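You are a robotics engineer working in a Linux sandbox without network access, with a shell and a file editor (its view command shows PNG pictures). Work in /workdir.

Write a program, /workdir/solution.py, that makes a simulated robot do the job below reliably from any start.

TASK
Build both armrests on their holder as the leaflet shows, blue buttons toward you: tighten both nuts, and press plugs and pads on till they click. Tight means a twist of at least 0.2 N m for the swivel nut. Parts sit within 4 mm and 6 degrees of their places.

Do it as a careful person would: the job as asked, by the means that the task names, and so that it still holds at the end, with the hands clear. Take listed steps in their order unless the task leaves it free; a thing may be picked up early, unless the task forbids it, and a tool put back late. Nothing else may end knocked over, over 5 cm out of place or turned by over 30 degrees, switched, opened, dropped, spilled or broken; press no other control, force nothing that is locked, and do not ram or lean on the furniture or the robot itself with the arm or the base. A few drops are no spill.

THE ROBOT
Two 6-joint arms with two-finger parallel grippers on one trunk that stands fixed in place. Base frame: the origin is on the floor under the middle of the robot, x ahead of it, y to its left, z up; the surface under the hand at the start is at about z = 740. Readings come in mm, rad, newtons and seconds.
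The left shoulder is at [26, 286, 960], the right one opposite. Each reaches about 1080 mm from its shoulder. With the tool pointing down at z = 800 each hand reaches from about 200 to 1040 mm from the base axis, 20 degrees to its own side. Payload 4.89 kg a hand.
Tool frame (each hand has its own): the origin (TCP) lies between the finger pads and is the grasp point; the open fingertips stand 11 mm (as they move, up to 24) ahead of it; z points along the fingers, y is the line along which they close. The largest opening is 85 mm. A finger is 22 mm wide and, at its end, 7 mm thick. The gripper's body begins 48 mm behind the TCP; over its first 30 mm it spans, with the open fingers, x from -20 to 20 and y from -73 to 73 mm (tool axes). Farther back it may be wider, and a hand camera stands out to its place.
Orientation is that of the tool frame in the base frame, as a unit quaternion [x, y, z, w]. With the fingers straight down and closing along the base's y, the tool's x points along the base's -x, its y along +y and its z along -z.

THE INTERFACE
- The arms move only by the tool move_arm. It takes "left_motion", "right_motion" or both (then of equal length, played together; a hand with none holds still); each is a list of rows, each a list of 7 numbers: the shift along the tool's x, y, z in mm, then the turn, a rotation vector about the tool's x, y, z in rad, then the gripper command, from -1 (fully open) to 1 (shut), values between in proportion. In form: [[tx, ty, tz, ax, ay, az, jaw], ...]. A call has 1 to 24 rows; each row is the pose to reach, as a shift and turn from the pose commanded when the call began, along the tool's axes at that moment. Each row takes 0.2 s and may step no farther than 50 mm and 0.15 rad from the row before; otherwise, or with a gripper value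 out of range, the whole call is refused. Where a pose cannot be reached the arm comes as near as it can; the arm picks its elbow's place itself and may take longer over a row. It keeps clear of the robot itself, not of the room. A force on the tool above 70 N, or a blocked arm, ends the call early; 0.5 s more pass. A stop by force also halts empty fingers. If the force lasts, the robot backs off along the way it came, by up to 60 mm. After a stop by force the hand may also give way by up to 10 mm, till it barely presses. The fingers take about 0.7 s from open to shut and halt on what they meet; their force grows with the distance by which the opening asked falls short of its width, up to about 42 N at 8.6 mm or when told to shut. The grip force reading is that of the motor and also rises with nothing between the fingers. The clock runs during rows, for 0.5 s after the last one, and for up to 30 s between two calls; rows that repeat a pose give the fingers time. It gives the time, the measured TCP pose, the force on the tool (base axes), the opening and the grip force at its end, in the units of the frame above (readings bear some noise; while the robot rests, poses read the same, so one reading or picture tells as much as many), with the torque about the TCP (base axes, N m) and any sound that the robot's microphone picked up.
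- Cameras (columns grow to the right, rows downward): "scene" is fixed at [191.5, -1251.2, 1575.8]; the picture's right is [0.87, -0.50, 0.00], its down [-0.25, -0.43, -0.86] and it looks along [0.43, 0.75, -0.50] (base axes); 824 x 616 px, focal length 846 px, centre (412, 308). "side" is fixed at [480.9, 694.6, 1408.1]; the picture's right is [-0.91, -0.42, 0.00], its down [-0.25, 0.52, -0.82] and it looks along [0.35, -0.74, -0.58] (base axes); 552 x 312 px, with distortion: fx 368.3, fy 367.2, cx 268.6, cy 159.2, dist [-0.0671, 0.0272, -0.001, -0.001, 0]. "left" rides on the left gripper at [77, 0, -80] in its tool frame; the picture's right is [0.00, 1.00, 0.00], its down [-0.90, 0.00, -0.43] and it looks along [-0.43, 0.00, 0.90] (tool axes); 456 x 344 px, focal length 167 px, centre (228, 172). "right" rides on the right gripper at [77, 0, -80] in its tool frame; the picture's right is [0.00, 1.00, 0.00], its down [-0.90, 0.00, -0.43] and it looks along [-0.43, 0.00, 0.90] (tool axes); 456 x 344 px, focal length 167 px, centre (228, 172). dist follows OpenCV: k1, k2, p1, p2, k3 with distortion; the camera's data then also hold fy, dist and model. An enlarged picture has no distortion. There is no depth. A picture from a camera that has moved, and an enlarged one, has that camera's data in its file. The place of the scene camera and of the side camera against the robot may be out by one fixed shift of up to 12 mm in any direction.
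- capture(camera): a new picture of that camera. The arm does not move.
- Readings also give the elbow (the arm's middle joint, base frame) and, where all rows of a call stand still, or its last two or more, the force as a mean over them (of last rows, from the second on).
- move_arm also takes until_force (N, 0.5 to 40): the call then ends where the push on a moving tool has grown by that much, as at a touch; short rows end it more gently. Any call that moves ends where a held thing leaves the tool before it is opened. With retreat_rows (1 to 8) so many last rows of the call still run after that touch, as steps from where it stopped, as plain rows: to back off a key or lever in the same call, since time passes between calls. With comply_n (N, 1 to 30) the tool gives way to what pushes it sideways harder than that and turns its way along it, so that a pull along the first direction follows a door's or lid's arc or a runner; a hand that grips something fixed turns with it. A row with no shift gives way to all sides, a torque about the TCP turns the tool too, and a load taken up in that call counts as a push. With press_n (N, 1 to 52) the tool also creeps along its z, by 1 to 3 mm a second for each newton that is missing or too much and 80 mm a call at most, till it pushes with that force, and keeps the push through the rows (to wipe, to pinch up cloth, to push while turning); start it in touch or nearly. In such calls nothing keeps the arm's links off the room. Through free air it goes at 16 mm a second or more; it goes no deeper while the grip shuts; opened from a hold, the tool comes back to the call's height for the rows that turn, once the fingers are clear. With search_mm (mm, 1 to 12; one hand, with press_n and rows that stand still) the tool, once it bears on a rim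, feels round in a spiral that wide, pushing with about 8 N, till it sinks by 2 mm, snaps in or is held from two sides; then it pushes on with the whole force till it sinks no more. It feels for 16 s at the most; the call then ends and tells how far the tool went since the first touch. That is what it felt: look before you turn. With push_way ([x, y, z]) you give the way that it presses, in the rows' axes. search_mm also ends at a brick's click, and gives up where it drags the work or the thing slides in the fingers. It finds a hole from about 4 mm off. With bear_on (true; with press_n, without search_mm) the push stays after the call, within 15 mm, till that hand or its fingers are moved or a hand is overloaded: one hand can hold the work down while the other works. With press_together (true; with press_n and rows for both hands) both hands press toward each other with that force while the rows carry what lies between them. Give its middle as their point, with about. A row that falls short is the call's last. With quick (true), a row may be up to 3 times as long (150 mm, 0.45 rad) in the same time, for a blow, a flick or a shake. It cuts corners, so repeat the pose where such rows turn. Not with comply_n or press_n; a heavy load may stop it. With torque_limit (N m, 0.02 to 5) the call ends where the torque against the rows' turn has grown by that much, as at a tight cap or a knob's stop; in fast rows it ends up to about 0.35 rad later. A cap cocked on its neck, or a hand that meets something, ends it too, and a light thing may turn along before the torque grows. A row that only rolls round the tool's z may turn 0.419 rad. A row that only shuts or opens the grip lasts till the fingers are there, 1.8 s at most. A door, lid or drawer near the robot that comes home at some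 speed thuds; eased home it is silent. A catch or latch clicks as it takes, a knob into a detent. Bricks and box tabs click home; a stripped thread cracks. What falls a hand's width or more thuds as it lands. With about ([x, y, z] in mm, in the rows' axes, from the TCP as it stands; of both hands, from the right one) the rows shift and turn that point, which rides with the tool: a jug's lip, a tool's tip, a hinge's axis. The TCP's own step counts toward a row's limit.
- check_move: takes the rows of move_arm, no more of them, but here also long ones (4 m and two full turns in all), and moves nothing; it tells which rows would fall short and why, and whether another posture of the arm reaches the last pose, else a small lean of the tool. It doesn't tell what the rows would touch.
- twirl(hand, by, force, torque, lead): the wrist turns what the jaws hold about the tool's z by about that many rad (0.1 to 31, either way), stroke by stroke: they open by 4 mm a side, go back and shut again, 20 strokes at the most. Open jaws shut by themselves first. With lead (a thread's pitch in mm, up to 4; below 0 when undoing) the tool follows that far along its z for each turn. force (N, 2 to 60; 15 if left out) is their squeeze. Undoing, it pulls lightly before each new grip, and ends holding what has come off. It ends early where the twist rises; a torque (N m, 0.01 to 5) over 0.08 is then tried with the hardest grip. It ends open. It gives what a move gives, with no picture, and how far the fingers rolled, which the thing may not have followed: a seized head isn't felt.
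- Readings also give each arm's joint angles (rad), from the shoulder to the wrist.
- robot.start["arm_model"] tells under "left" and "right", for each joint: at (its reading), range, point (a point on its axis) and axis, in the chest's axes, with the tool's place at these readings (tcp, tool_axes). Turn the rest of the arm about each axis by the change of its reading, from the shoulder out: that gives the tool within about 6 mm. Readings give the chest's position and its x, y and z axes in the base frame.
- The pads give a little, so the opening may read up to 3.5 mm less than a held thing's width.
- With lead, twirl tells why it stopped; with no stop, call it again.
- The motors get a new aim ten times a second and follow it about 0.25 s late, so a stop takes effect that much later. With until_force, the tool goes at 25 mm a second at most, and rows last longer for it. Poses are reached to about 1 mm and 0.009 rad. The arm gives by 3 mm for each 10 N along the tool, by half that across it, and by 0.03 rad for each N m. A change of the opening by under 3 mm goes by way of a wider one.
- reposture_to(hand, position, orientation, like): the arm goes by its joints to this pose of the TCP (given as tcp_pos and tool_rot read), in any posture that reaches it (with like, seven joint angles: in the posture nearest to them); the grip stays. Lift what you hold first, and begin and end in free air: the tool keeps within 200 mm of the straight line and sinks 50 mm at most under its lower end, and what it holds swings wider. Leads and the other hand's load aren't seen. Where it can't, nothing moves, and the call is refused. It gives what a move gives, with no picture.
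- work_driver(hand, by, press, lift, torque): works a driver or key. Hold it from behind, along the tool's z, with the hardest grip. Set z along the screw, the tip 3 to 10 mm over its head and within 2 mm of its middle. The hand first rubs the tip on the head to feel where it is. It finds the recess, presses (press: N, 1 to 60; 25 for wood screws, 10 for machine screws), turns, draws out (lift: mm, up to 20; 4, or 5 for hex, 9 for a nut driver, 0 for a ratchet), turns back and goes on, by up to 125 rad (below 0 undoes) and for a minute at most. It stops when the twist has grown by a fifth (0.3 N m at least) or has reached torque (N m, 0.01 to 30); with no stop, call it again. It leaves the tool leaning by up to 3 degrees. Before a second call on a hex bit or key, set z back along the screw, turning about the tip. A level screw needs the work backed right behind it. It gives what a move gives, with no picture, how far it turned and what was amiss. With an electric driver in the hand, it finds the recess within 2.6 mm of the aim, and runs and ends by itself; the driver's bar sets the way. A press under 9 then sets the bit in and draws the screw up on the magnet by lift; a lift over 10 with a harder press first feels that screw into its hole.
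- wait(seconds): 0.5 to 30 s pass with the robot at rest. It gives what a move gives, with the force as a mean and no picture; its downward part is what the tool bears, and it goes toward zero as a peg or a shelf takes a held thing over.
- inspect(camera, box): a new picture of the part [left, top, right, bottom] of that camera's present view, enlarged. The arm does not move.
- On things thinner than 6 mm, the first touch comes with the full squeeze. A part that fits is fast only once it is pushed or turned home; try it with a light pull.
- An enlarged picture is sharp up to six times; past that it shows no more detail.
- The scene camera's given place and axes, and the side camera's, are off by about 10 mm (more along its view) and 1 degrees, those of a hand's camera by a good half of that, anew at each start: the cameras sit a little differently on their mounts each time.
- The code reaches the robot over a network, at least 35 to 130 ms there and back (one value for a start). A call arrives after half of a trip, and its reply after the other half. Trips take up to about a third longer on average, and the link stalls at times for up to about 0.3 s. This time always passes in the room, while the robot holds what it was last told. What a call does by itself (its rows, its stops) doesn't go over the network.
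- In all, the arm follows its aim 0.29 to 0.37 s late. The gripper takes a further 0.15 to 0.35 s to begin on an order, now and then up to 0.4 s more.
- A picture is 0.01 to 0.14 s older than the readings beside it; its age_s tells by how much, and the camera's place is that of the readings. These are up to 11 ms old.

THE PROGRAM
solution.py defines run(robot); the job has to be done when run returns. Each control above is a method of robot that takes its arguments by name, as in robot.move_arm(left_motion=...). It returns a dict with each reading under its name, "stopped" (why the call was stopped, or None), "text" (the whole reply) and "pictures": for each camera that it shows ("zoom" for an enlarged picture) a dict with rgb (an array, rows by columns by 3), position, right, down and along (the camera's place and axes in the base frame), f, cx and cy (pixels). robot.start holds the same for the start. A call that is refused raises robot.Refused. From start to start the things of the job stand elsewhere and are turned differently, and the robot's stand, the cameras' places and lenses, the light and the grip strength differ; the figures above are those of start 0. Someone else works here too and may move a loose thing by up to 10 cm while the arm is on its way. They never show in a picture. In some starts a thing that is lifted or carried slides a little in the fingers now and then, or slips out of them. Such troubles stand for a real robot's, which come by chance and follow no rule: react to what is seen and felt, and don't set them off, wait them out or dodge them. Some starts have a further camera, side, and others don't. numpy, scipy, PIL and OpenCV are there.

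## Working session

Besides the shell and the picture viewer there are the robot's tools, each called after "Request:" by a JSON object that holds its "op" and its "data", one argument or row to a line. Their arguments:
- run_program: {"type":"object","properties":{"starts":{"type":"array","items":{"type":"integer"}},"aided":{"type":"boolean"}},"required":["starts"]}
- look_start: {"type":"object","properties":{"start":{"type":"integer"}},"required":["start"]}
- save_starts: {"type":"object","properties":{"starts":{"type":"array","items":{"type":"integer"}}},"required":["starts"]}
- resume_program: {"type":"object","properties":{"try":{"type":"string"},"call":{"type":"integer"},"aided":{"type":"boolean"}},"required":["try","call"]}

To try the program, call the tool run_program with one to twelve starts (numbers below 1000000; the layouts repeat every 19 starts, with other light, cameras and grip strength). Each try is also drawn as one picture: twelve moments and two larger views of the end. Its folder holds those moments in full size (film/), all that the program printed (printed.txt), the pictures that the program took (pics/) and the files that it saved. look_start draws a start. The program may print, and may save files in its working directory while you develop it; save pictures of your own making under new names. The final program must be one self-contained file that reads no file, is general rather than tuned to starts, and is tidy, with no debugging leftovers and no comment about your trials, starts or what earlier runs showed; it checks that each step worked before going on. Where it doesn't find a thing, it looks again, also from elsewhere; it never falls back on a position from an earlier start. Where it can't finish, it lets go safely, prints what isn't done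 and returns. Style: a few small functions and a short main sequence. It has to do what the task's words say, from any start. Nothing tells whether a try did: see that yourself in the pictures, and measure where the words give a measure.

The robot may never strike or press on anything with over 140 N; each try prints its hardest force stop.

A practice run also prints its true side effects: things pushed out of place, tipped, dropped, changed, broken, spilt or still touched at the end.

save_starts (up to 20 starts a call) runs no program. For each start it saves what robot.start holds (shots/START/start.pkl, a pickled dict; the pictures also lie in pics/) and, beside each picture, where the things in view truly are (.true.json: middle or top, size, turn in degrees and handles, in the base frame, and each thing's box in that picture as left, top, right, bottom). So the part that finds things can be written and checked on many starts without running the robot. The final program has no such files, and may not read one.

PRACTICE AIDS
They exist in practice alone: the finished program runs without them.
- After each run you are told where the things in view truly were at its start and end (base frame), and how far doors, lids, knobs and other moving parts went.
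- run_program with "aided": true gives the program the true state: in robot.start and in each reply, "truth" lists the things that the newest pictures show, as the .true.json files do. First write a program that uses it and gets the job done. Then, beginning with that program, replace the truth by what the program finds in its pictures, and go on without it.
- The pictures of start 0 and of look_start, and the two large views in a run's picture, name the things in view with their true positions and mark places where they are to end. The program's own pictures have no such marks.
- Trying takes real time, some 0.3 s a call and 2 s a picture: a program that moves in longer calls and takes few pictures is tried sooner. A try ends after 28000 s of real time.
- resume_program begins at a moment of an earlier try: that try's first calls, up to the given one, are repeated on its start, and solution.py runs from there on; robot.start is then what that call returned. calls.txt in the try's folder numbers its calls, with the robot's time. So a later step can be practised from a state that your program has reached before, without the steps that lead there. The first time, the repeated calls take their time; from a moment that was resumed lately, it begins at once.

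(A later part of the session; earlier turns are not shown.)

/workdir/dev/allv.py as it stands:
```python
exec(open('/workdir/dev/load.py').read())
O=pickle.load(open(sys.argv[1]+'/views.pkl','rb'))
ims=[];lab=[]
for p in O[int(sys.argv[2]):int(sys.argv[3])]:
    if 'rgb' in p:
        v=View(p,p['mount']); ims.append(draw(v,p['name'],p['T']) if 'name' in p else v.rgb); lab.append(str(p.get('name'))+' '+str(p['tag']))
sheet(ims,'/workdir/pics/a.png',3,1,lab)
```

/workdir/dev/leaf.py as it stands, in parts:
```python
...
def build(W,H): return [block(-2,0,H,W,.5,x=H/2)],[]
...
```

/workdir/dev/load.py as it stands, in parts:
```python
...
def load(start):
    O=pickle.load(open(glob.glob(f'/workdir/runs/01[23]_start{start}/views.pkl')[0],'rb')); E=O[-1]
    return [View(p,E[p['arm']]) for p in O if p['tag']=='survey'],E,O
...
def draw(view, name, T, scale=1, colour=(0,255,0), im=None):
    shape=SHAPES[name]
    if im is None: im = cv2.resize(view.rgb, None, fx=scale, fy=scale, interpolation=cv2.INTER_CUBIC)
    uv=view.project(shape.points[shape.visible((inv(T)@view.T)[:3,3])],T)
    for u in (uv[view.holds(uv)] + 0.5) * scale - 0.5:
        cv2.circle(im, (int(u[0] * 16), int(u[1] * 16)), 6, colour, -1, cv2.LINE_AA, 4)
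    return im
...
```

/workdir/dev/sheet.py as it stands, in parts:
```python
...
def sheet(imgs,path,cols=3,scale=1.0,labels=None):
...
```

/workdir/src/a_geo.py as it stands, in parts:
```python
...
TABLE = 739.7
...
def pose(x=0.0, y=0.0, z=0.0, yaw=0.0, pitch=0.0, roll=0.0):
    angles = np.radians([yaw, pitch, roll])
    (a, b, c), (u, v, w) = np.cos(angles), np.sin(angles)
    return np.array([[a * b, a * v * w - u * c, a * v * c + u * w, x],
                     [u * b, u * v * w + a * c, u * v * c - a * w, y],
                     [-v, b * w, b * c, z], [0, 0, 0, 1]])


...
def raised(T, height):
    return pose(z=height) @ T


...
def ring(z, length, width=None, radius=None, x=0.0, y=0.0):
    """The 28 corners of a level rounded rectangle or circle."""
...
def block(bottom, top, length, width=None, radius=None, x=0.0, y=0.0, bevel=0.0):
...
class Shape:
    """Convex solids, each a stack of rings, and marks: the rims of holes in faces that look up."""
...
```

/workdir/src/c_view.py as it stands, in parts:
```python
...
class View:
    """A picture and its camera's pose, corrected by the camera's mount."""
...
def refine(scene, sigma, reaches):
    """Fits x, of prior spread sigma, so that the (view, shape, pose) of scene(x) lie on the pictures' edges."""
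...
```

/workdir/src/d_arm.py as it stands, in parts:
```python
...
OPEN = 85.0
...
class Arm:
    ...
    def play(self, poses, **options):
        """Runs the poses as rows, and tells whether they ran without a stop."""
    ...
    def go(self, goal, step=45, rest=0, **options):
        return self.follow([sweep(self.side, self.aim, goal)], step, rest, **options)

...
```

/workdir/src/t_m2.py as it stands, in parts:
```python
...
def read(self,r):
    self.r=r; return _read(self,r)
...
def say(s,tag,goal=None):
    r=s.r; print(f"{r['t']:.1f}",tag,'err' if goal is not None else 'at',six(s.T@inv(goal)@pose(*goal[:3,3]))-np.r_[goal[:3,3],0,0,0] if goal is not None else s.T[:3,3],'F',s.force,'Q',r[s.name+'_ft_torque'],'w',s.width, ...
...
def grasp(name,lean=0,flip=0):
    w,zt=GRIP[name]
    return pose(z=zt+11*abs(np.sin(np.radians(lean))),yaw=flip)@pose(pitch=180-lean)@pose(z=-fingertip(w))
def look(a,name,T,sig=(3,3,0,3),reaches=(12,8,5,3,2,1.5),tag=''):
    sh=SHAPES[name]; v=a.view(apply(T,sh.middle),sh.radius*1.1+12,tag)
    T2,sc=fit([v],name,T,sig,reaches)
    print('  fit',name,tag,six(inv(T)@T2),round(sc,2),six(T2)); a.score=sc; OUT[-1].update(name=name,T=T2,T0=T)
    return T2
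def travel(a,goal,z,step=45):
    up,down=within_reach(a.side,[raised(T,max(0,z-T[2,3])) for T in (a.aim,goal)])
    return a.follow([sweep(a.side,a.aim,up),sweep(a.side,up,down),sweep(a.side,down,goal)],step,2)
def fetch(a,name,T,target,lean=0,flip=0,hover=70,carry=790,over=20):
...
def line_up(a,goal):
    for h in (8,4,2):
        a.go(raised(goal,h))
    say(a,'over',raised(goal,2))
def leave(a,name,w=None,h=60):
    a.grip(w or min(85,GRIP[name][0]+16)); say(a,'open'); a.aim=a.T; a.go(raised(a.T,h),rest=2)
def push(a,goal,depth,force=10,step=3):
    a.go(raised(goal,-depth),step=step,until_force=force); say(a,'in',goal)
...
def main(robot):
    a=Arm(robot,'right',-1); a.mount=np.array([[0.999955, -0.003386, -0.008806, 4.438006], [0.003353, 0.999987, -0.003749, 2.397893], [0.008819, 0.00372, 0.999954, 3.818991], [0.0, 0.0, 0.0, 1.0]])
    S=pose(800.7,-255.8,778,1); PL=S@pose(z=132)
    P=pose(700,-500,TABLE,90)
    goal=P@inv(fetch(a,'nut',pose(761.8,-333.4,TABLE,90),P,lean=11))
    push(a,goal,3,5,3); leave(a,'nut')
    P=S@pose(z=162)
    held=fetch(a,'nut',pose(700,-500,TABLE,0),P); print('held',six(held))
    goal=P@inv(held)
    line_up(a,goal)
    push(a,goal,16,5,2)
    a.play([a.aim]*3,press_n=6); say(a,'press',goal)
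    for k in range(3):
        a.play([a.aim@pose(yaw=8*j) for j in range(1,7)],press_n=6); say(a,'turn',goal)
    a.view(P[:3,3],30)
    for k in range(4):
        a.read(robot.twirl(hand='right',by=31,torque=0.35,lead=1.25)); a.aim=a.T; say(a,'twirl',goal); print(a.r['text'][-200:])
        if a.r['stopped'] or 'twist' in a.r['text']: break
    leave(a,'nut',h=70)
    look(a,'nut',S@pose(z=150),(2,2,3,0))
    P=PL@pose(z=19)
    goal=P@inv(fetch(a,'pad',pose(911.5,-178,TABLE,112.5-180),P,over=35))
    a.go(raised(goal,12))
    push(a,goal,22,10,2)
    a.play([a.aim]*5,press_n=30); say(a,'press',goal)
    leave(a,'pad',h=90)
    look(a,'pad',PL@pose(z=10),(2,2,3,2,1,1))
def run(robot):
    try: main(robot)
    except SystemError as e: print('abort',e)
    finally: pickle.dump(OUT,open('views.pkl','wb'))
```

Request:
{"op": "resume_program", "data": {
  "try": "014_start19",
  "call": 130,
  "aided": true
}}

```text
start 19: the program ran to its end; ended at 472 s after 49 calls; force stops 0; side effects: none; picture: runs/016_start19/film.png
truly, at the start (base frame, mm): armrest column middle [1041.0, 284.0, 796.0], turned 158.0 degrees; guide collar middle [864.0, 236.0, 748.0], turned 62.0 degrees; armrest sleeve middle [854.0, 348.0, 821.0], turned 2.0 degrees; swivel latch middle [719.0, 41.0, 753.0], turned 51.0 degrees; swivel disc middle [661.0, -25.0, 744.0], turned 126.0 degrees; swivel plate middle [948.0, 107.0, 749.0], turned -91.0 degrees; brass spacer middle [710.0, 232.0, 744.0], turned -167.0 degrees; armrest column middle [1006.0, -613.0, 796.0], turned 54.0 degrees; guide collar middle [745.0, -409.0, 748.0], turned 68.0 degrees; armrest sleeve middle [856.0, -696.0, 821.0], turned 54.0 degrees; swivel latch middle [929.0, -498.0, 753.0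], turned 110.0 degrees; swivel disc middle [839.0, -464.0, 744.0], turned -144.0 degrees; swivel plate middle [895.0, -370.0, 749.0], turned 103.0 degrees; brass spacer middle [682.0, -309.0, 744.0], turned 3.0 degrees; glide plug middle [630.0, 202.0, 750.0], turned -161.0 degrees; swivel nut middle [772.0, 282.0, 747.0], turned -164.0 degrees
truly, at the end (base frame, mm): armrest column middle [1041.0, 284.0, 796.0], turned 158.0 degrees; guide collar middle [864.0, 236.0, 748.0], turned 62.0 degrees; armrest sleeve middle [854.0, 348.0, 821.0], turned 2.0 degrees; swivel latch middle [719.0, 41.0, 753.0], turned 51.0 degrees; swivel disc middle [661.0, -25.0, 744.0], turned 126.0 degrees; swivel plate middle [948.0, 107.0, 749.0], turned -91.0 degrees; brass spacer middle [710.0, 232.0, 744.0], turned -167.0 degrees; armrest column middle [799.0, -229.0, 808.0], turned -92.0 degrees; guide collar middle [799.0, -255.0, 770.0], turned 87.0 degrees; armrest sleeve middle [798.0, -255.0, 859.0], turned -94.0 degrees; swivel disc middle [798.0, -256.0, 906.0], turned -147.0 degrees; swivel plate middle [798.0, -255.0, 919.0], turned 86.0 degrees; brass spacer middle [798.0, -256.0, 924.0], turned -2.0 degrees; glide plug middle [630.0, 202.0, 750.0], turned -161.0 degrees; swivel nut middle [772.0, 282.0, 747.0], turned -164.0 degrees; armrest pad middle [865.0, 31.0, 756.0], turned -88.0 degrees
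5.7 -47.9   0.1  -0.1] F [-0.3  0.3  6.7] Q [0.0, 0.05, 0.02] w 25.0 22.8  
270.6 turn err [ -0.3  -0.2  -5.8 -95.8  -0.   -0. ] F [-1.1 -0.6  5.9] Q [0.04, 0.05, 0.02] w 25.0 23.3  
272.5 turn err [  -0.1   -0.2   -5.9 -144.    -0.1   -0. ] F [-1.7 -0.2  6.7] Q [0.04, 0.16, 0.04] w 25.0 22.7  
335.4 twirl err [   0.9    0.1   -7.9 -154.3   -0.3   -0.8] F [0.  0.7 0.2] Q [0.03, -0.02, 0.01] w 38.5 0.2  ['fingers rolled: 15.882', 'strokes: 6']
0.0, 1.112, 1.78, 1.56, 2.709]
right_elbow: [326.8, -402.6, 1293.1]
chest position: [0.1, -0.0, 960.2]
chest axes: [[1.0, 0.0, 0.0], [0.0, 1.0, 0.0], [0.0, 0.0, 1.0]]
fingers rolled: 15.882
strokes: 6
398.7 twirl err [   1.1   -0.6   -9.3 -154.5   -0.5    0.1] F [ 0.2  0.2 -0.3] Q [-0.01, 0.0, 0.0] w 38.5 0.1  ['fingers rolled: 15.708', 'strokes: 6']
0, 1.115, 1.789, 1.576, 2.717]
right_elbow: [325.3, -400.5, 1290.7]
chest position: [0.1, -0.0, 960.2]
chest axes: [[1.0, 0.0, 0.0], [0.0, 1.0, 0.0], [0.0, 0.0, 1.0]]
fingers rolled: 15.708
strokes: 6
444.9 twirl err [  0.6  -0.2  -9.3 -34.3  -0.   -0.6] F [-0.9 -0.3 -0.3] Q [0.01, 0.0, 0.0] w 38.9 0.1 the twist at the wrist rose to the torque asked for ['fingers rolled: 4.468', 'strokes: 5']
1290.6]
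chest position: [0.1, -0.0, 960.2]
chest axes: [[1.0, 0.0, 0.0], [0.0, 1.0, 0.0], [0.0, 0.0, 1.0]]
fingers rolled: 4.468
strokes: 5
stopped: the twist at the wrist rose to the torque asked for
446.5 open at [ 800.9 -255.5  959.5] F [-0.3  0.4  0. ] Q [0.05, -0.01, -0.03] w 41.8 0.1  
  fit nut  [-2.   0.4 -0.5 -0.   0.   0. ] 0.34 [ 798.7 -255.4  927.5    1.     0.     0. ]
  fit pad  [ 1.4 -0.2  0.  -0.3  0.   0. ] 0.32 [ 911.9 -179.4  739.7  -67.8    0.     0. ]
456.4 grip err [-0.8 -0.8 -0.3 -0.  -0.1 -0.1] F [ 0.5 -0.1 -0.4] Q [0.07, 0.06, -0.02] w 58.0 23.1  
462.7 carried at [ 802.  -254.6  987.5] F [-0.6  0.  -1.9] Q [0.01, -0.03, 0.03] w 58.0 22.8  
  fit pad held [-0.3 -1.1  3.3  0.3  0.6 -0.2] 0.36 [ 801.2 -254.9  967.5    1.     0.6   -0.4]
466.6 in err [ 0.3 -0.   3.2  0.   0.4  0.1] F [ 0.7 -0.6  1.2] Q [0.02, 0.03, 0.04] w 58.0 23.0 stopped in row 11 (right hand): the force on the tool changed by as much as was asked; the commanded pose now lies on the row's line, as far along as  
468.3 press err [ 0.6 -0.5 -1.4  0.  -0.3  0.2] F [-0.7  0.4 20.5] Q [0.03, 0.0, 0.01] w 58.0 22.5  
470.5 open at [ 801.7 -256.2  947.9] F [-0.2  0.   0.5] Q [0.02, -0.05, -0.01] w 73.1 0.1  
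  fit pad  [-0.3 -1.  11.6 -0.1  1.1 -1.1] 0.49 [ 800.4 -256.9  931.6    0.9    1.1   -1.1]
```

```bash
cd /workdir; export OMP_NUM_THREADS=1 OPENBLAS_NUM_THREADS=1; cat > dev/log.sh <<'EOF'
sed -e 's/stopped in row \([0-9]*\) ([a-z]* hand): the force on the tool changed.*as far along as/STOP\1/' $1/printed.txt | cut -c1-230 | grep -v '^right_\|^chest\|^left_'
EOF
sh dev/log.sh runs/016_start19;  python dev/allv.py runs/016_start19 2 11
```

```text
  fit nut  [0.1 0.1 0.  0.  0.  0. ] 0.34 [ 761.7 -333.3  739.7   90.     0.     0. ]
232.3 grip err [ 1.   0.9  1.8  0.2  0.1 -0.1] F [ 0.8 -0.4 -0.8] Q [-0.02, 0.01, -0.01] w 25.4 23.1  
236.5 carried at [ 700.5 -506.2  788.7] F [0.6 0.  0.4] Q [-0.03, 0.02, -0.02] w 25.4 22.9  
  fit nut held [ 1.  -0.5 -1.1  0.   0.2 -0.3] 0.47 [ 700.3 -501.5  755.8   89.9   -0.3   -0.2]
239.4 in err [-0.6  0.  -0.8  0.  -0.2  0.1] F [-0.6  0.3 -0.2] Q [0.01, 0.02, 0.0] w 25.4 23.3 STOP9 t 
240.7 open at [ 699.7 -504.5  771.8] F [-0.1 -0.1  0.2] Q [0.01, -0.03, 0.03] w 41.6 0.0  
  fit nut  [-0. -1.  0.  0.  0.  0.] 0.36 [ 700.  -501.   739.7    0.     0.     0. ]
254.0 grip err [ 0.1  0.5 -0.2  0.   0.   0. ] F [ 0.4 -0.5  0.7] Q [0.01, 0.0, 0.02] w 25.0 22.6  
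260.4 carried at [ 801.9 -256.5  988.2] F [-0.4  0.2  0.4] Q [0.02, 0.0, 0.0] w 25.0 22.1  
  fit nut held [ 0.7  0.3 -0.5  0.   0.   0.4] 0.45 [ 802.2 -257.   959.4    0.8    0.1    0.2]
held [  -0.3   -0.5   28.8 -179.8   -0.1 -179.8]
263.4 over err [-0.   0.6 -0.2  0.3  0.2  0.1] F [ 0.6 -0.6 -0.3] Q [-0.03, 0.0, 0.01] w 25.0 22.7  
265.4 in err [-0.2  0.2 -5.5  0.3  0.2  0. ] F [-0.5 -0.3  0.8] Q [0.0, 0.04, 0.03] w 25.0 23.2 STOP7 t 
266.7 press err [ 0.2  0.2 -5.5  0.3  0.2  0.1] F [-0.9 -0.8  7.6] Q [0.03, 0.08, -0.02] w 25.0 23.1  
268.7 turn err [ -0.1  -0.   -5.7 -47.9   0.1  -0.1] F [-0.3  0.3  6.7] Q [0.0, 0.05, 0.02] w 25.0 22.8  
270.6 turn err [ -0.3  -0.2  -5.8 -95.8  -0.   -0. ] F [-1.1 -0.6  5.9] Q [0.04, 0.05, 0.02] w 25.0 23.3  
272.5 turn err [  -0.1   -0.2   -5.9 -144.    -0.1   -0. ] F [-1.7 -0.2  6.7] Q [0.04, 0.16, 0.04] w 25.0 22.7  
335.4 twirl err [   0.9    0.1   -7.9 -154.3   -0.3   -0.8] F [0.  0.7 0.2] Q [0.03, -0.02, 0.01] w 38.5 0.2  ['fingers rolled: 15.882', 'strokes: 6']
0.0, 1.112, 1.78, 1.56, 2.709]
fingers rolled: 15.882
strokes: 6
398.7 twirl err [   1.1   -0.6   -9.3 -154.5   -0.5    0.1] F [ 0.2  0.2 -0.3] Q [-0.01, 0.0, 0.0] w 38.5 0.1  ['fingers rolled: 15.708', 'strokes: 6']
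0, 1.115, 1.789, 1.576, 2.717]
fingers rolled: 15.708
strokes: 6
444.9 twirl err [  0.6  -0.2  -9.3 -34.3  -0.   -0.6] F [-0.9 -0.3 -0.3] Q [0.01, 0.0, 0.0] w 38.9 0.1 the twist at the wrist rose to the torque asked for ['fingers rolled: 4.468', 'strokes: 5']
1290.6]
fingers rolled: 4.468
strokes: 5
stopped: the twist at the wrist rose to the torque asked for
446.5 open at [ 800.9 -255.5  959.5] F [-0.3  0.4  0. ] Q [0.05, -0.01, -0.03] w 41.8 0.1  
  fit nut  [-2.   0.4 -0.5 -0.   0.   0. ] 0.34 [ 798.7 -255.4  927.5    1.     0.     0. ]
  fit pad  [ 1.4 -0.2  0.  -0.3  0.   0. ] 0.32 [ 911.9 -179.4  739.7  -67.8    0.     0. ]
456.4 grip err [-0.8 -0.8 -0.3 -0.  -0.1 -0.1] F [ 0.5 -0.1 -0.4] Q [0.07, 0.06, -0.02] w 58.0 23.1  
462.7 carried at [ 802.  -254.6  987.5] F [-0.6  0.  -1.9] Q [0.01, -0.03, 0.03] w 58.0 22.8  
  fit pad held [-0.3 -1.1  3.3  0.3  0.6 -0.2] 0.36 [ 801.2 -254.9  967.5    1.     0.6   -0.4]
466.6 in err [ 0.3 -0.   3.2  0.   0.4  0.1] F [ 0.7 -0.6  1.2] Q [0.02, 0.03, 0.04] w 58.0 23.0 STOP11  
468.3 press err [ 0.6 -0.5 -1.4  0.  -0.3  0.2] F [-0.7  0.4 20.5] Q [0.03, 0.0, 0.01] w 58.0 22.5  
470.5 open at [ 801.7 -256.2  947.9] F [-0.2  0.   0.5] Q [0.02, -0.05, -0.01] w 73.1 0.1  
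  fit pad  [-0.3 -1.  11.6 -0.1  1.1 -1.1] 0.49 [ 800.4 -256.9  931.6    0.9    1.1   -1.1]
```

View /workdir/pics/a.png

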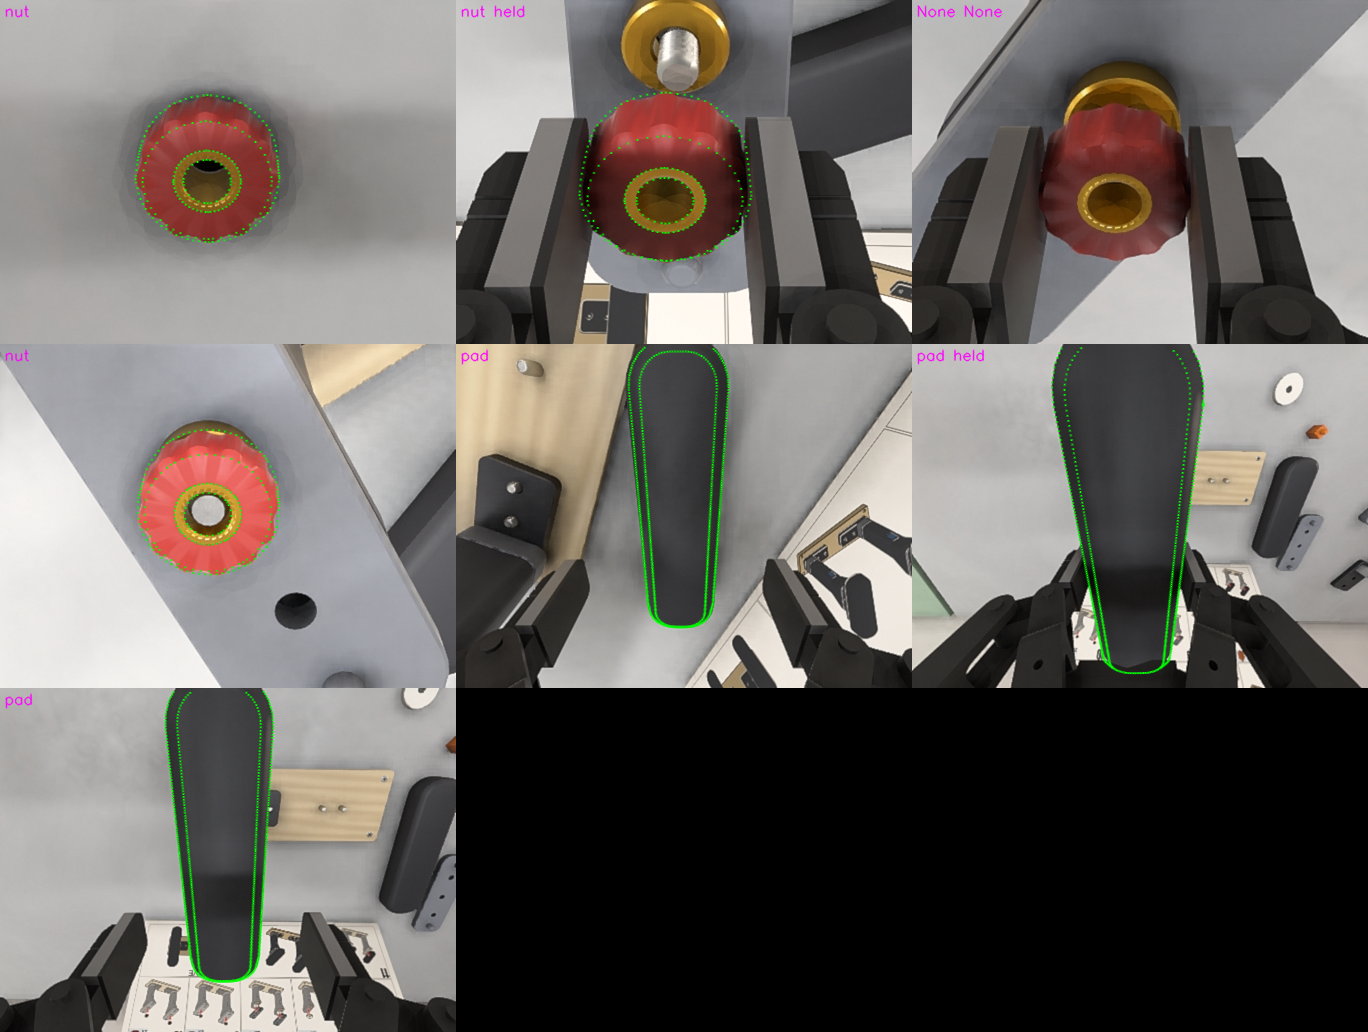

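```bash
cd /workdir; cat dev/shapefit.py; sed -n 1,132p dev/vis.py | grep -n "def \|class " ; sed -n '/^def refine/,/^def /p' dev/vis.py; grep -rl "armrest pad" runs/016_start19 shots | head
```

```text
import sys; sys.path.insert(0,'/workdir/dev')
import pickle,time; from sheet import sheet; from vis import *
V=pickle.load(open('/workdir/runs/006_start0/views.pkl','rb'))
V5=pickle.load(open('/workdir/runs/005_start0/views.pkl','rb'))
m1=np.load('/workdir/dev/m1r.npy')
def shapefit(name,build,q0,fixed,views,T0,xs=(3,3,0,3),reaches=(8,5,3,2,1.5,1.5),sig=0.5):
    names=list(q0); nq=len(names); counts=Shape(*build(**q0)).counts
    def scene(x):
        sh=Shape(*build(**dict(zip(names,x[:nq]))),counts=counts)
        return [(v,sh,T0@pose(*x[nq:])) for v in views]
    x0=np.r_[[q0[n] for n in names],np.zeros(len(xs))]
    x,s=refine(x0,[0]*nq+list(xs),scene,(12,8,5,3)); print(name,'pose',x[nq:],s)
    x,s=refine(x,[0 if n in fixed else sig for n in names]+list(xs),scene,reaches)
    print('  ',{n:round(float(a),2) for n,a in zip(names,x)},x[nq:],round(s,3))
    for v,sh,T in scene(x):
        y,s=refine(np.zeros(4),[3,3,0,xs[3]],lambda y:[(v,sh,T@pose(*y))],(3,2,1.5)); print('      ',y,round(s,2))
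    return [draw(v,sh,T,1.5) for v,sh,T in scene(x)]
def vs(name,n=3,extra=()): return [View(V[name,i],m1) for i in range(n)]+[View(p,m1) for p in extra]
Z=739.7
ims=[]
which=sys.argv[1:]
if 'a' in which:
  ims+=shapefit('plug',lambda L,W,r,z0,h,b,sl,sw:([block(z0,h,L,W,r,bevel=b),block(0,z0,sl,sw,1)],[]),dict(L=45,W=23,r=4,z0=11,h=21,b=2.5,sl=34,sw=14),[],vs('plug'),pose(707.5,-129,Z,24))
  ims+=shapefit('collar',lambda L,W,r,h,b,il,iw:([block(0,h,L,W,r,bevel=b)],[ring(h,il,iw,0.1)]),dict(L=58,W=34,r=10,h=16,b=0.7,il=43,iw=21),[],vs('collar'),pose(744,-409,Z,158))
  ims+=shapefit('latch',lambda L,r,h,b,H,d,pb:([block(0,h,L,L,r,bevel=b),block(h,H,d,bevel=pb)],[]),dict(L=16,r=1.2,h=19,b=0.7,H=27,d=8,pb=2),[],vs('latch'),pose(929,-498,Z,20))
  ims+=shapefit('nut',lambda D,z0,h,b,d,hd,bd:([block(z0,h,D,bevel=b),block(0,z0,d)],[ring(h,hd),ring(h,bd)]),dict(D=25,z0=3.5,h=14,b=1,d=18,hd=9,bd=12),[],vs('nut'),pose(761.5,-333.5,Z,0),(3,3,0,0))
  sheet(ims,'/workdir/pics/a.png',3)
if 'b' in which:
  ims=[]
  ims+=shapefit('spacer',lambda D,h,b,hd:([block(0,h,D,bevel=b)],[ring(h,hd)]),dict(D=22,h=8,b=0.7,hd=10),[],vs('spacer'),pose(682,-310,Z,0),(3,3,0,0))
  ims+=shapefit('disc',lambda D,h,b,hd:([block(0,h,D,bevel=b)],[ring(h,hd)]),dict(D=40,h=8,b=0.7,hd=9.5),[],vs('disc'),pose(839,-464,Z,0),(3,3,0,0))
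  ims+=shapefit('plate',lambda L,W,r,h,b,hd,hx,px,pd,H,pb:([block(0,h,L,W,r,bevel=b)]+[block(h,H,pd,x=x,bevel=pb) for x in (-px,px)],[ring(h,hd,x=x) for x in (-hx,0,hx)]),dict(L=150,W=48,r=16,h=8,b=0.7,hd=8.8,hx=37,px=60,pd=10,H=19,pb=2),[],vs('plate'),pose(895,-370,Z,13))
  ims+=shapefit('pad',lambda L,W,r,h,H,b:([[ring(0,L,W,r),ring(h,L,W,r),ring(h+(H-h)*.7,L-2*b*.3,W-2*b*.3,r-b*.3),ring(H,L-2*b,W-2*b,r-b)]],[]),dict(L=210,W=58,r=27,h=24,H=32,b=8),[],vs('pad',3,[V['holder',i] for i in (0,3,4,7)]+[V['pegs',2]]),pose(910.5,-180,Z,112),sig=2)[:6]
  sheet(ims,'/workdir/pics/b.png',3,0.9)
if 'c' in which:
  ims=[]
  ims+=shapefit('sleeve',lambda l,w,r,z1,z2,h,L,W,R,b,H,pw,px,sd:([block(0,z1,l,w,r),[ring(z1,l,w,r),ring(z2,L,W,R),ring(h-b,L,W,R),ring(h,L-2*b,W-2*b,R-b)],block(h,H,sd,bevel=1)],[ring(h,pw,pw,0.1,x=-px)]),dict(l=60,w=36,r=10,z1=78,z2=112,h=122,L=104,W=46,R=14,b=1,H=162,pw=17.4,px=37,sd=8),[],vs('sleeve',4,[V5['sleeve',1],V5['sleeve',2]]),pose(856,-696.5,Z,144),sig=1.5)
  ims+=shapefit('column',lambda L,W,r,y0,h,b,l,w,tr,H,tb,il,iw,h1,h2,hd:([block(0,h,L,W,r,y=-y0,bevel=b),block(h,H,l,w,tr,bevel=tb)],[ring(H,il,iw,0.1),ring(h,hd,y=-h1),ring(h,hd,y=-h2)]),dict(L=50,W=91,r=7,y0=27,h=8,b=0.8,l=42,w=20,tr=3.5,H=112,tb=1.5,il=35,iw=15,h1=30,h2=58,hd=8.8),[],vs('column',2,[V5['column',i] for i in range(3)]+[V['sleeve',2]]),pose(1006,-613.5,Z,-36)@pose(0,27),sig=1)
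  sheet(ims,'/workdir/pics/c.png',3)
6:def pose(x=0., y=0., z=0., yaw=0., pitch=0., roll=0.):
11:def apply(T, P):
13:def unit(v):
17:def ring(z, length, width=None, radius=None, x=0., y=0.):
26:def block(z0, z1, length, width=None, radius=None, x=0., y=0., bevel=0.):
34:class Shape:
35:    def __init__(self, solids, marks=(), counts=None):
59:    def visible(self, eye):
70:class View:
71:    def __init__(self, pic, mount=np.eye(4)):
85:    def project(self, P, T=np.eye(4)):
88:    def outline(self, shape, T):
95:    def strength(self, uv, n, field=None):
99:    def match(self, shape, T, reach):
109:def refine(x, sigma, scene, reaches=(6, 4, 2.5, 1.5, 1.5)):
115:        def misfit(x):
127:def draw(view, shape, T, scale=2, colour=(0,255,0), im=None):
def refine(x, sigma, scene, reaches=(6, 4, 2.5, 1.5, 1.5)):
    """scene(x) -> [(view, shape, T)]"""
    x, sigma = np.array(x, float), np.array(sigma, float)
    free = np.flatnonzero(sigma); x0=x.copy()
    for reach in reaches:
        found = [v.match(shape, T, reach) for v, shape, T in scene(x)]
        def misfit(x):
            return np.concatenate([((v.project(shape.P[i], T) - uv) * n).sum(1) for (v, shape, T), (i, uv, n, _, _) in zip(scene(x), found)])
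        length, strength = (np.concatenate([f[k] for f in found]) for k in (3, 4))
        r = misfit(x)
        J = np.array([(misfit(x + d) - r) / 0.01 for d in 0.01 * np.eye(len(x))[free]]).T
        step, prior = np.zeros(len(free)), 1 / sigma[free] ** 2
        for _ in range(5):
            w = length * strength / (1 + ((r + J @ step) / (0.4 * reach)) ** 2)
            step = -np.linalg.solve(J.T * w @ J + np.diag(prior), J.T @ (w * r) + prior * (x-x0)[free])
        x[free] += step
    return x, length @ strength / (length.sum() + 1e-9)

def draw(view, shape, T, scale=2, colour=(0,255,0), im=None):
```

```bash
cd /workdir; export OMP_NUM_THREADS=1 OPENBLAS_NUM_THREADS=1; cat > dev/shapefit2.py <<'EOF'
import sys; sys.path.insert(0,'/workdir/dev')
import pickle,time,glob; from sheet import sheet; from vis import *
inv=np.linalg.inv
np.set_printoptions(precision=1,suppress=True,linewidth=170)
RUNS=[pickle.load(open(f,'rb')) for f in sorted(glob.glob('/workdir/runs/01[456]_*/views.pkl'))]
SEAT=dict(column=752,sleeve=778,disc=902,plate=910,spacer=920,nut=928,latch=889.5)
def instances(name):
    out=[]
    for r,O in enumerate(RUNS):
        L=[p for p in O if p.get('name')==name]
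        for a,b in zip(L,L[1:]):
            if b['tag']=='held' and not (name=='nut' and r<5): out.append((r,a,b))
    return out
def shapefit(name,build,q0,fixed=(),sig=0.7,skip=()):
    names=list(q0); nq=len(names); counts=Shape(*build(**q0)).counts
    I=[(r,View(a,a['mount']),a['T'],View(b,b['mount']),b['T0']) for r,a,b in instances(name) if r not in skip]
    def scene(x):
        sh=Shape(*build(**dict(zip(names,x[:nq]))),counts=counts); out=[]
        for (r,va,A,vb,B),y in zip(I,x[nq:].reshape(-1,9)):
            d=pose(y[0],y[1],0,y[2]); out+=[(va,sh,A@d),(vb,sh,B@d@pose(*y[3:]))]
        return out
    rnd=0 if name in('nut','disc','spacer') else 1
    s9=[1,1,rnd,.03,1,.03,rnd,.1,.3]*len(I)
    x0=np.r_[[q0[n] for n in names],np.zeros(9*len(I))]
    x,s=refine(x0,[0]*nq+s9,scene,(8,5,3))
    x,s=refine(x,[0 if n in fixed else sig for n in names]+s9,scene,(8,6,4,3,2,1.5,1.5))
    print(name,{n:round(float(a),2) for n,a in zip(names,x)},round(s,3))
    for k,(v,sh,T) in enumerate(scene(x)):
        if k%2:
            y,s=refine(np.zeros(6),[2,2,2,3*rnd,1,1],lambda y:[(v,sh,T@pose(*y))],(8,5,3,2,1.5)); print('     run',I[k//2][0],x[nq:].reshape(-1,9)[k//2],'free',y,round(s,2))
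    return [draw(v,sh,T,1) for v,sh,T in scene(x)][:2]
ims=[]
B=dict(
 plug=(lambda L,W,r,z0,h,b:([block(z0,h,L,W,r,bevel=b),block(0,z0,34,14,1)],[]),dict(L=45,W=23,r=4,z0=9.4,h=21,b=2.9)),
 collar=(lambda L,W,r,h,il,iw:([block(0,h,L,W,r)],[ring(h,il,iw,0.1)]),dict(L=58,W=34,r=10,h=15.5,il=43.1,iw=21.3)),
 latch=(lambda L,W,r,h,H,d,pb,z0:([block(z0,h,L,W,r),block(h,H,d,bevel=pb)],[]),dict(L=15.7,W=15.7,r=1.6,h=18.7,H=27,d=7.2,pb=1.5,z0=.3)),
 nut=(lambda D,z0,h,b,hd,bd:([block(z0,h,D,bevel=b),block(0,z0,18.4)],[ring(h,hd),ring(h,bd)]),dict(D=25.4,z0=4.1,h=13.8,b=1.35,hd=8.5,bd=12.1)),
 spacer=(lambda D,h,b,hd,z0:([block(z0,h,D,bevel=b)],[ring(h,hd)]),dict(D=22,h=7.6,b=0.6,hd=10.4,z0=.2)),
 disc=(lambda D,h,b,hd,z0:([block(z0,h,D,bevel=b)],[ring(h,hd)]),dict(D=40,h=7.8,b=0.7,hd=8.8,z0=.2)),
 plate=(lambda L,W,r,h,hd,hx,pd,H,pb,z0:([block(z0,h,L,W,r)]+[block(h,H,pd,x=x,bevel=pb) for x in (-60,60)],[ring(h,hd,x=x) for x in (-hx,0,hx)]),dict(L=150,W=48,r=15.3,h=9.5,hd=8.8,hx=37,pd=10,H=19,pb=1.6,z0=.2)),
 pad=(lambda L,W,r,h,H,b,z0:([[ring(z0,L,W,r),ring(h,L,W,r),ring(h+(H-h)*.7,L-2*b*.3,W-2*b*.3,r-b*.3),ring(H,L-2*b,W-2*b,r-b)]],[]),dict(L=216,W=58,r=25,h=22,H=32,b=8,z0=1)),
 sleeve=(lambda l,w,z2,h,L,W,R,b,pw,px,H:([block(0,76,l,w,10),[ring(76,l,w,10),ring(z2,L,W,R),ring(h-b,L,W,R),ring(h,L-2*b,W-2*b,R-b)],block(h,H,8,bevel=1)],[ring(h,pw,pw,0.1,x=-px)]),dict(l=57.6,w=35.7,z2=112.4,h=124,L=104,W=46,R=14,b=1.5,pw=17.2,px=37,H=162)),
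 column=(lambda L,W,y0,h,l,w,H,tb,il,iw,h1,h2,hd:([block(0,h,L,W,7,y=-y0),block(h,H,l,w,3.3,bevel=tb)],[ring(H,il,iw,0.1),ring(h,hd,y=-h1),ring(h,hd,y=-h2)]),dict(L=50,W=91,y0=26.6,h=9.5,l=40,w=20,H=112,tb=2,il=34,iw=14,h1=30,h2=58,hd=9.1)))
for n in sys.argv[1:]: ims+=shapefit(n,*B[n],sig=1.5 if n=='pad' else .5)
sheet(ims,'/workdir/pics/a.png',4)
EOF
time python dev/shapefit2.py plug collar latch nut spacer disc plate pad sleeve column
```

```text
plug {'L': 44.76, 'W': 22.9, 'r': 4.08, 'z0': 9.69, 'h': 21.06, 'b': 2.94} 0.403
     run 0 [-0.2  0.   0.   0.  -0.7 -0.   0.1  0.2 -0.1] free [ 0.1  0.  -0.3  0.1  0.2  0.1] 0.43
     run 1 [-0.2  0.   0.1 -0.   0.5 -0.  -0.2  0.2  0.2] free [-0.2  0.2  0.1  0.1  0.3  0.6] 0.39
     run 2 [-0.   0.  -0.   0.   0.2  0.  -0.2  0.2  0.1] free [-0.3 -0.1  2.  -0.4 -1.9 -0.2] 0.38
     run 3 [ 0.1  0.  -0.1  0.1 -1.1  0.  -0.   0.2  0.5] free [-0.2  0.3  0.5 -0.   0.3  0.8] 0.46
collar {'L': 57.49, 'W': 33.65, 'r': 9.72, 'h': 15.3, 'il': 43.19, 'iw': 21.24} 0.402
     run 0 [-0.2  0.   0.1 -0.1 -0.6 -0.1 -0.6 -0.1  0.2] free [-0.3  0.   0.   0.   0.7 -0. ] 0.45
     run 1 [-0.1 -0.   0.1 -0.1 -0.3 -0.1  0.1 -0.2 -0. ] free [-0.2  0.2 -0.6  0.2  1.1  0.6] 0.34
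     run 2 [-0.1 -0.1  0.1 -0.  -1.9 -0.  -0.3  0.1 -0.4] free [-0.4  0.1  0.2  0.1  0.6  0.2] 0.47
     run 3 [ 0.   0.   0.1  0.   0.1 -0.   0.1  0.1  0.1] free [-0.1 -0.   0.1  0.  -0.  -0.1] 0.52
latch {'L': 15.61, 'W': 15.86, 'r': 1.31, 'h': 18.83, 'H': 27.03, 'd': 7.93, 'pb': 1.44, 'z0': 1.4} 0.394
     run 0 [-0.1  0.   0.  -0.  -0.4 -0.   1.  -0.2  0.1] free [ 0.3 -0.1 -0.8 -0.9  0.7  0. ] 0.42
     run 2 [ 0.3  0.  -0.1  0.  -0.1  0.  -0.1  0.  -0.3] free [ 0.  -0.2  0.  -0.7 -0.2 -0.7] 0.42
     run 3 [ 0.2 -0.   0.2  0.1 -1.4  0.1 -0.7  0.2 -0.3] free [-0.1 -0.3  0.3 -0.8 -0.3 -0.8] 0.47
nut {'D': 25.7, 'z0': 4.34, 'h': 13.67, 'b': 1.37, 'hd': 8.63, 'bd': 12.05} 0.415
     run 5 [ 0.1 -0.   0.  -0.1 -0.4 -0.1  0.   0.  -0.1] free [ 0.2 -0.1 -0.3  0.   0.3 -0.2] 0.48
     run 5 [ 0.1 -0.   0.   0.1  0.3  0.1  0.   0.2  0.1] free [-0.2  0.1  0.2  0.   0.2  0.2] 0.46
spacer {'D': 21.95, 'h': 7.25, 'b': 0.65, 'hd': 10.41, 'z0': -0.21} 0.469
     run 0 [ 0.2 -0.   0.   0.1 -0.2  0.   0.   0.4 -0.1] free [-0.  -0.   0.   0.   0.2 -0.1] 0.5
     run 3 [ 0.  -0.   0.  -0.2 -1.3 -0.2  0.   0.1  0.3] free [ 0.1 -0.1 -0.1  0.   0.4 -0.4] 0.59
disc {'D': 40.08, 'h': 7.04, 'b': 0.01, 'hd': 8.93, 'z0': 0.43} 0.547
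     run 0 [ 0.2 -0.   0.   0.2 -0.9  0.1  0.   0.   0.2] free [ 0.2  0.  -0.1  0.   0.3 -0.2] 0.54
     run 3 [ 0.1 -0.   0.  -0.2 -0.6 -0.1  0.   0.  -0.2] free [-0.   0.  -0.1  0.   0.1  0.1] 0.62
plate {'L': 149.19, 'W': 47.34, 'r': 14.55, 'h': 9.24, 'hd': 8.84, 'hx': 36.94, 'pd': 9.91, 'H': 18.25, 'pb': 1.63, 'z0': 0.31} 0.509
     run 0 [ 0.  -0.   0.1 -0.  -0.5 -0.1 -0.1  0.3  0.2] free [-0.  -0.  -0.1 -0.1  0.3  0. ] 0.58
     run 3 [ 0.5  0.  -0.   0.1 -0.3  0.   0.   0.1 -0. ] free [ 0.3  0.1  0.9 -0.1  0.3  0.1] 0.63
pad {'L': 214.76, 'W': 56.72, 'r': 24.94, 'h': 21.01, 'H': 24.94, 'b': 0.42, 'z0': 1.0} 0.693
     run 0 [-1.1 -0.1  0.4  0.   0.  -0.   0.  -0.  -0.4] free [ 0.1 -0.1 -0.4 -0.   0.5 -0.1] 0.71
     run 4 [-1.  -0.2  0.4  0.   1.1 -0.  -0.2 -0.1 -0.3] free [ 0.1 -0.  -0.4 -0.   0.4 -0.2] 0.73
     run 5 [-1.1 -0.1  0.4 -0.  -1.3 -0.  -0.  -0.1 -0.4] free [-0.1 -0.  -0.5 -0.   0.5  0. ] 0.72
sleeve {'l': 56.52, 'w': 35.0, 'z2': 113.75, 'h': 122.72, 'L': 103.4, 'W': 45.28, 'R': 13.7, 'b': 0.0, 'pw': 17.87, 'px': 36.22, 'H': 162.04} 0.474
     run 0 [-0.3  0.   0.   0.   0.  -0.  -0.2  0.1  0.6] free [ 0.6  0.4 -0.1  0.  -0.2  0.2] 0.55
     run 1 [-1.2  0.2 -0.1 -0.   0.8 -0.   0.4 -0.   0.5] free [ 0.3 -0.4 -1.2 -0.3  0.  -0.1] 0.47
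     run 2 [-0.2  0.  -0.   0.  -0.6  0.  -0.5  0.2 -0.4] free [ 0.5 -0.1  0.4 -0.  -0.3 -0.1] 0.56
     run 3 [-0.3 -0.   0.   0.   0.1 -0.  -0.1  0.2  0.5] free [ 0.6  0.1 -0.2  0.  -0.2  0.1] 0.59
column {'L': 49.79, 'W': 90.77, 'y0': 26.45, 'h': 9.06, 'l': 40.21, 'w': 19.59, 'H': 111.91, 'tb': 2.52, 'il': 34.93, 'iw': 14.58, 'h1': 30.12, 'h2': 58.05, 'hd': 9.06} 0.494
     run 0 [-0.2 -0.2  0.4 -0.   0.9 -0.  -0.1 -0.1 -0. ] free [-0.1  0.4  1.3  0.3  0.   0.2] 0.48
     run 1 [-0.3  0.   0.4 -0.   0.8 -0.  -0.5 -0.   0.1] free [-0.   0.6  2.2  0.2 -0.   0.2] 0.37
     run 2 [-0.1  0.2  0.2 -0.   3.1 -0.  -1.4  0.4  1.2] free [-0.7 -0.3 -1.   0.6  0.4 -0.2] 0.45
     run 3 [-0.3 -0.   0.5 -0.   0.3  0.  -0.9 -0.2  0.5] free [0.2 0.9 3.3 0.2 0.2 0.5] 0.51
real	0m22.526s
user	0m22.142s
sys	0m0.312s
```

```bash
cd /workdir; export OMP_NUM_THREADS=1 OPENBLAS_NUM_THREADS=1; cat > src/b_parts.py <<'EOF'

SHAPES = dict(
    holder=Shape([block(0, 11.2, 100, 254, 6)] + [block(11.2, 26, 8, y=y, bevel=2) for y in (-65, -37, 37, 65)],
                 [ring(12, 8.2, x=x, y=y) for x in (-39, 39) for y in (-116, 116)]),
    leaflet=Shape([[ring(0, 200, 420, 0.1, x=100), ring(257, 0.4, 420, 0.1, x=148.5)]]),
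    column=Shape([block(0, 9, 49.8, 90.8, 7, y=-26.5), block(9, 112, 40.2, 19.7, 3.3, bevel=2.3)],
                 [ring(112, 34.8, 14.6, 0.1), ring(9, 9.1, y=-30), ring(9, 9.1, y=-58)]),
    collar=Shape([block(0, 15.3, 57.5, 33.7, 9.7)], [ring(15.3, 43.2, 21.2, 0.1)]),
    plug=Shape([block(9.7, 21, 44.8, 22.9, 4.1, bevel=2.9), block(0, 9.7, 33.9, 13.8, 1)]),
    sleeve=Shape([block(0, 76, 57, 35.3, 10),
                  [ring(76, 57, 35.3, 10), ring(113.5, 103.4, 45.4, 13.8), ring(122.7, 103.4, 45.4, 13.8)],
                  block(122.7, 162, 8, bevel=1)], [ring(123, 17.6, 17.6, 0.1, x=-36.8)]),
    latch=Shape([block(1.2, 18.8, 15.7, 15.7, 1.3), block(18.8, 27, 7.9, bevel=1.4)]),
    disc=Shape([block(0.4, 7.1, 40)], [ring(7.1, 8.9)]),
    plate=Shape([block(0.3, 9.3, 149.3, 47.4, 14.6)] + [block(9.3, 18.3, 10, x=x, bevel=1.6) for x in (-60, 60)],
                [ring(9.3, 8.8, x=x) for x in (-37, 0, 37)]),
    spacer=Shape([block(0, 7.3, 22, bevel=0.6)], [ring(7.3, 10.4)]),
    nut=Shape([block(4.3, 13.7, 25.7, bevel=1.4), block(0, 4.3, 18.4)], [ring(13.7, 8.6), ring(13.7, 12.1)]),
    pad=Shape([block(1, 25, 214.8, 56.7, 25, bevel=0.4)]),
)
EOF
tail -22 runs/016_start19/calls.txt | tr '\n' ';'
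python - <<'EOF'
s=open('/workdir/src/t_m2.py').read()
i=s.index('    P=pose(700,-500'); j=s.index('def run(robot)')
s=s[:i]+'''    a.opening=OPEN; travel(a,raised(PL@grasp('plate'),70),1000)
    PL=look(a,'plate',PL,(3,3,0,4)); P=PL@pose(z=19)
    goal=P@inv(fetch(a,'pad',pose(911.5,-178,TABLE,112.5-180),P,over=25))
    print([t for t in robot.capture(camera='scene')['truth'] if 'pad' in t['name']])
    line_up(a,goal)
    push(a,goal,12,6,2)
    for f in (15,25,35):
        a.play([a.aim]*8,press_n=f); say(a,'press',goal)
        if a.heard: break
    a.go(pose(*a.T[:3,3],4)@pose(*-a.T[:3,3])@a.T); say(a,'turned',goal)
    leave(a,'pad',h=90)
    look(a,'pad',PL@pose(z=10,yaw=3),(2,2,3,2,1,1))
'''+s[j:]
open('/workdir/src/t_m3.py','w').write(s)
EOF
cat src/a_geo.py src/b_parts.py src/c_view.py src/d_arm.py src/t_m3.py > solution.py; python -c "import solution"
```

```text
158 272.5 s move_arm;159 272.7 s inspect;160 335.4 s twirl;161 398.7 s twirl;162 444.9 s twirl;163 446.5 s move_arm;164 448.0 s move_arm;165 448.1 s inspect;166 451.7 s move_arm;167 451.8 s inspect;168 453.3 s move_arm;169 454.5 s move_arm;170 456.4 s move_arm;171 461.2 s move_arm;172 462.7 s move_arm;173 462.8 s inspect;174 463.8 s move_arm;175 466.6 s move_arm;176 468.3 s move_arm;177 470.5 s move_arm;178 472.2 s move_arm;179 472.3 s inspect;
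```

Request:
{"op": "resume_program", "data": {
  "try": "016_start19",
  "call": 165,
  "aided": true
}}

```text
start 19: the program ran to its end; ended at 479 s after 20 calls; force stops 0; side effects: none; picture: runs/017_start19/film.png
truly, at the start (base frame, mm): armrest column middle [1041.0, 284.0, 796.0], turned 158.0 degrees; guide collar middle [864.0, 236.0, 748.0], turned 62.0 degrees; armrest sleeve middle [854.0, 348.0, 821.0], turned 2.0 degrees; swivel latch middle [719.0, 41.0, 753.0], turned 51.0 degrees; swivel disc middle [661.0, -25.0, 744.0], turned 126.0 degrees; swivel plate middle [948.0, 107.0, 749.0], turned -91.0 degrees; brass spacer middle [710.0, 232.0, 744.0], turned -167.0 degrees; armrest column middle [1006.0, -613.0, 796.0], turned 54.0 degrees; guide collar middle [745.0, -409.0, 748.0], turned 68.0 degrees; armrest sleeve middle [856.0, -696.0, 821.0], turned 54.0 degrees; swivel latch middle [929.0, -498.0, 753.0], turned 110.0 degrees; swivel disc middle [839.0, -464.0, 744.0], turned -144.0 degrees; swivel plate middle [895.0, -370.0, 749.0], turned 103.0 degrees; brass spacer middle [682.0, -309.0, 744.0], turned 3.0 degrees; glide plug middle [630.0, 202.0, 750.0], turned -161.0 degrees; swivel nut middle [772.0, 282.0, 747.0], turned -164.0 degrees
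truly, at the end (base frame, mm): armrest column middle [1041.0, 284.0, 796.0], turned 158.0 degrees; guide collar middle [864.0, 236.0, 748.0], turned 62.0 degrees; armrest sleeve middle [854.0, 348.0, 821.0], turned 2.0 degrees; swivel latch middle [719.0, 41.0, 753.0], turned 51.0 degrees; swivel disc middle [661.0, -25.0, 744.0], turned 126.0 degrees; swivel plate middle [948.0, 107.0, 749.0], turned -91.0 degrees; brass spacer middle [710.0, 232.0, 744.0], turned -167.0 degrees; armrest column middle [799.0, -229.0, 808.0], turned -92.0 degrees; guide collar middle [798.0, -255.0, 770.0], turned 87.0 degrees; armrest sleeve middle [798.0, -255.0, 859.0], turned -90.0 degrees; swivel disc middle [798.0, -255.0, 906.0], turned -143.0 degrees; swivel plate middle [798.0, -255.0, 919.0], turned 90.0 degrees; brass spacer middle [798.0, -255.0, 924.0], turned 3.0 degrees; glide plug middle [630.0, 202.0, 750.0], turned -161.0 degrees; swivel nut middle [772.0, 282.0, 747.0], turned -164.0 degrees; armrest pad middle [865.0, 31.0, 756.0], turned -88.0 degrees
  fit plate  [-1.9  0.8  0.  -4.1  0.   0. ] 0.54 [ 798.7 -255.   910.    -3.1    0.     0. ]
  fit pad  [ 0.5 -0.1  0.   0.1  0.   0. ] 0.67 [ 911.6 -178.5  739.7  -67.4    0.     0. ]
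460.4 grip err [-0.5 -0.4  1.6 -0.   0.1 -0.1] F [ 1.  -0.4  0.5] Q [0.05, 0.02, 0.03] w 57.9 22.2  
466.3 carried at [ 798.7 -254.7  975.5] F [-0.3 -0.4 -2. ] Q [0.0, 0.01, 0.03] w 57.9 22.6  
  fit pad held [ 0.2 -0.9 -0.9  0.1  0.2  0. ] 0.74 [ 799.  -254.9  949.4   -3.1    0.3    0.1]
[]
469.5 over err [ 0.2 -0.   0.2 -0.  -0.2 -0.1] F [-0.1 -0.2 -1.5] Q [0.01, -0.02, 0.01] w 57.9 21.9  
472.1 in err [-0.2 -0.6 -9.2 -0.   0.1  0.1] F [ 0.7 -0.4  2.3] Q [0.02, -0.01, 0.02] w 57.9 22.9  
474.4 press err [  0.4  -1.  -10.2  -0.    0.1   0.2] F [ 0.8  1.7 13. ] Q [0.02, 0.17, 0.0] w 57.9 23.1  ['heard: snap']
475.4 turned err [  0.3  -0.8 -10.3   3.7   0.1   0.5] F [ 0.9  2.9 12.6] Q [0.04, 0.19, -0.16] w 57.9 23.2  
477.6 open at [ 798.5 -255.4  944.9] F [ 0.4 -0.4  0.6] Q [0.01, 0.0, 0.02] w 73.4 0.1  
  fit pad  [ 0.   0.4 -0.7  0.6  0.4  0.1] 0.79 [ 798.8 -254.6  919.3    0.4    0.4    0.1]
```

```bash
cd /workdir; export OMP_NUM_THREADS=1 OPENBLAS_NUM_THREADS=1; sh dev/log.sh runs/017_start19 | head -8
```

```text
  fit plate  [-1.9  0.8  0.  -4.1  0.   0. ] 0.54 [ 798.7 -255.   910.    -3.1    0.     0. ]
  fit pad  [ 0.5 -0.1  0.   0.1  0.   0. ] 0.67 [ 911.6 -178.5  739.7  -67.4    0.     0. ]
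460.4 grip err [-0.5 -0.4  1.6 -0.   0.1 -0.1] F [ 1.  -0.4  0.5] Q [0.05, 0.02, 0.03] w 57.9 22.2  
466.3 carried at [ 798.7 -254.7  975.5] F [-0.3 -0.4 -2. ] Q [0.0, 0.01, 0.03] w 57.9 22.6  
  fit pad held [ 0.2 -0.9 -0.9  0.1  0.2  0. ] 0.74 [ 799.  -254.9  949.4   -3.1    0.3    0.1]
[]
469.5 over err [ 0.2 -0.   0.2 -0.  -0.2 -0.1] F [-0.1 -0.2 -1.5] Q [0.01, -0.02, 0.01] w 57.9 21.9  
472.1 in err [-0.2 -0.6 -9.2 -0.   0.1  0.1] F [ 0.7 -0.4  2.3] Q [0.02, -0.01, 0.02] w 57.9 22.9  
```

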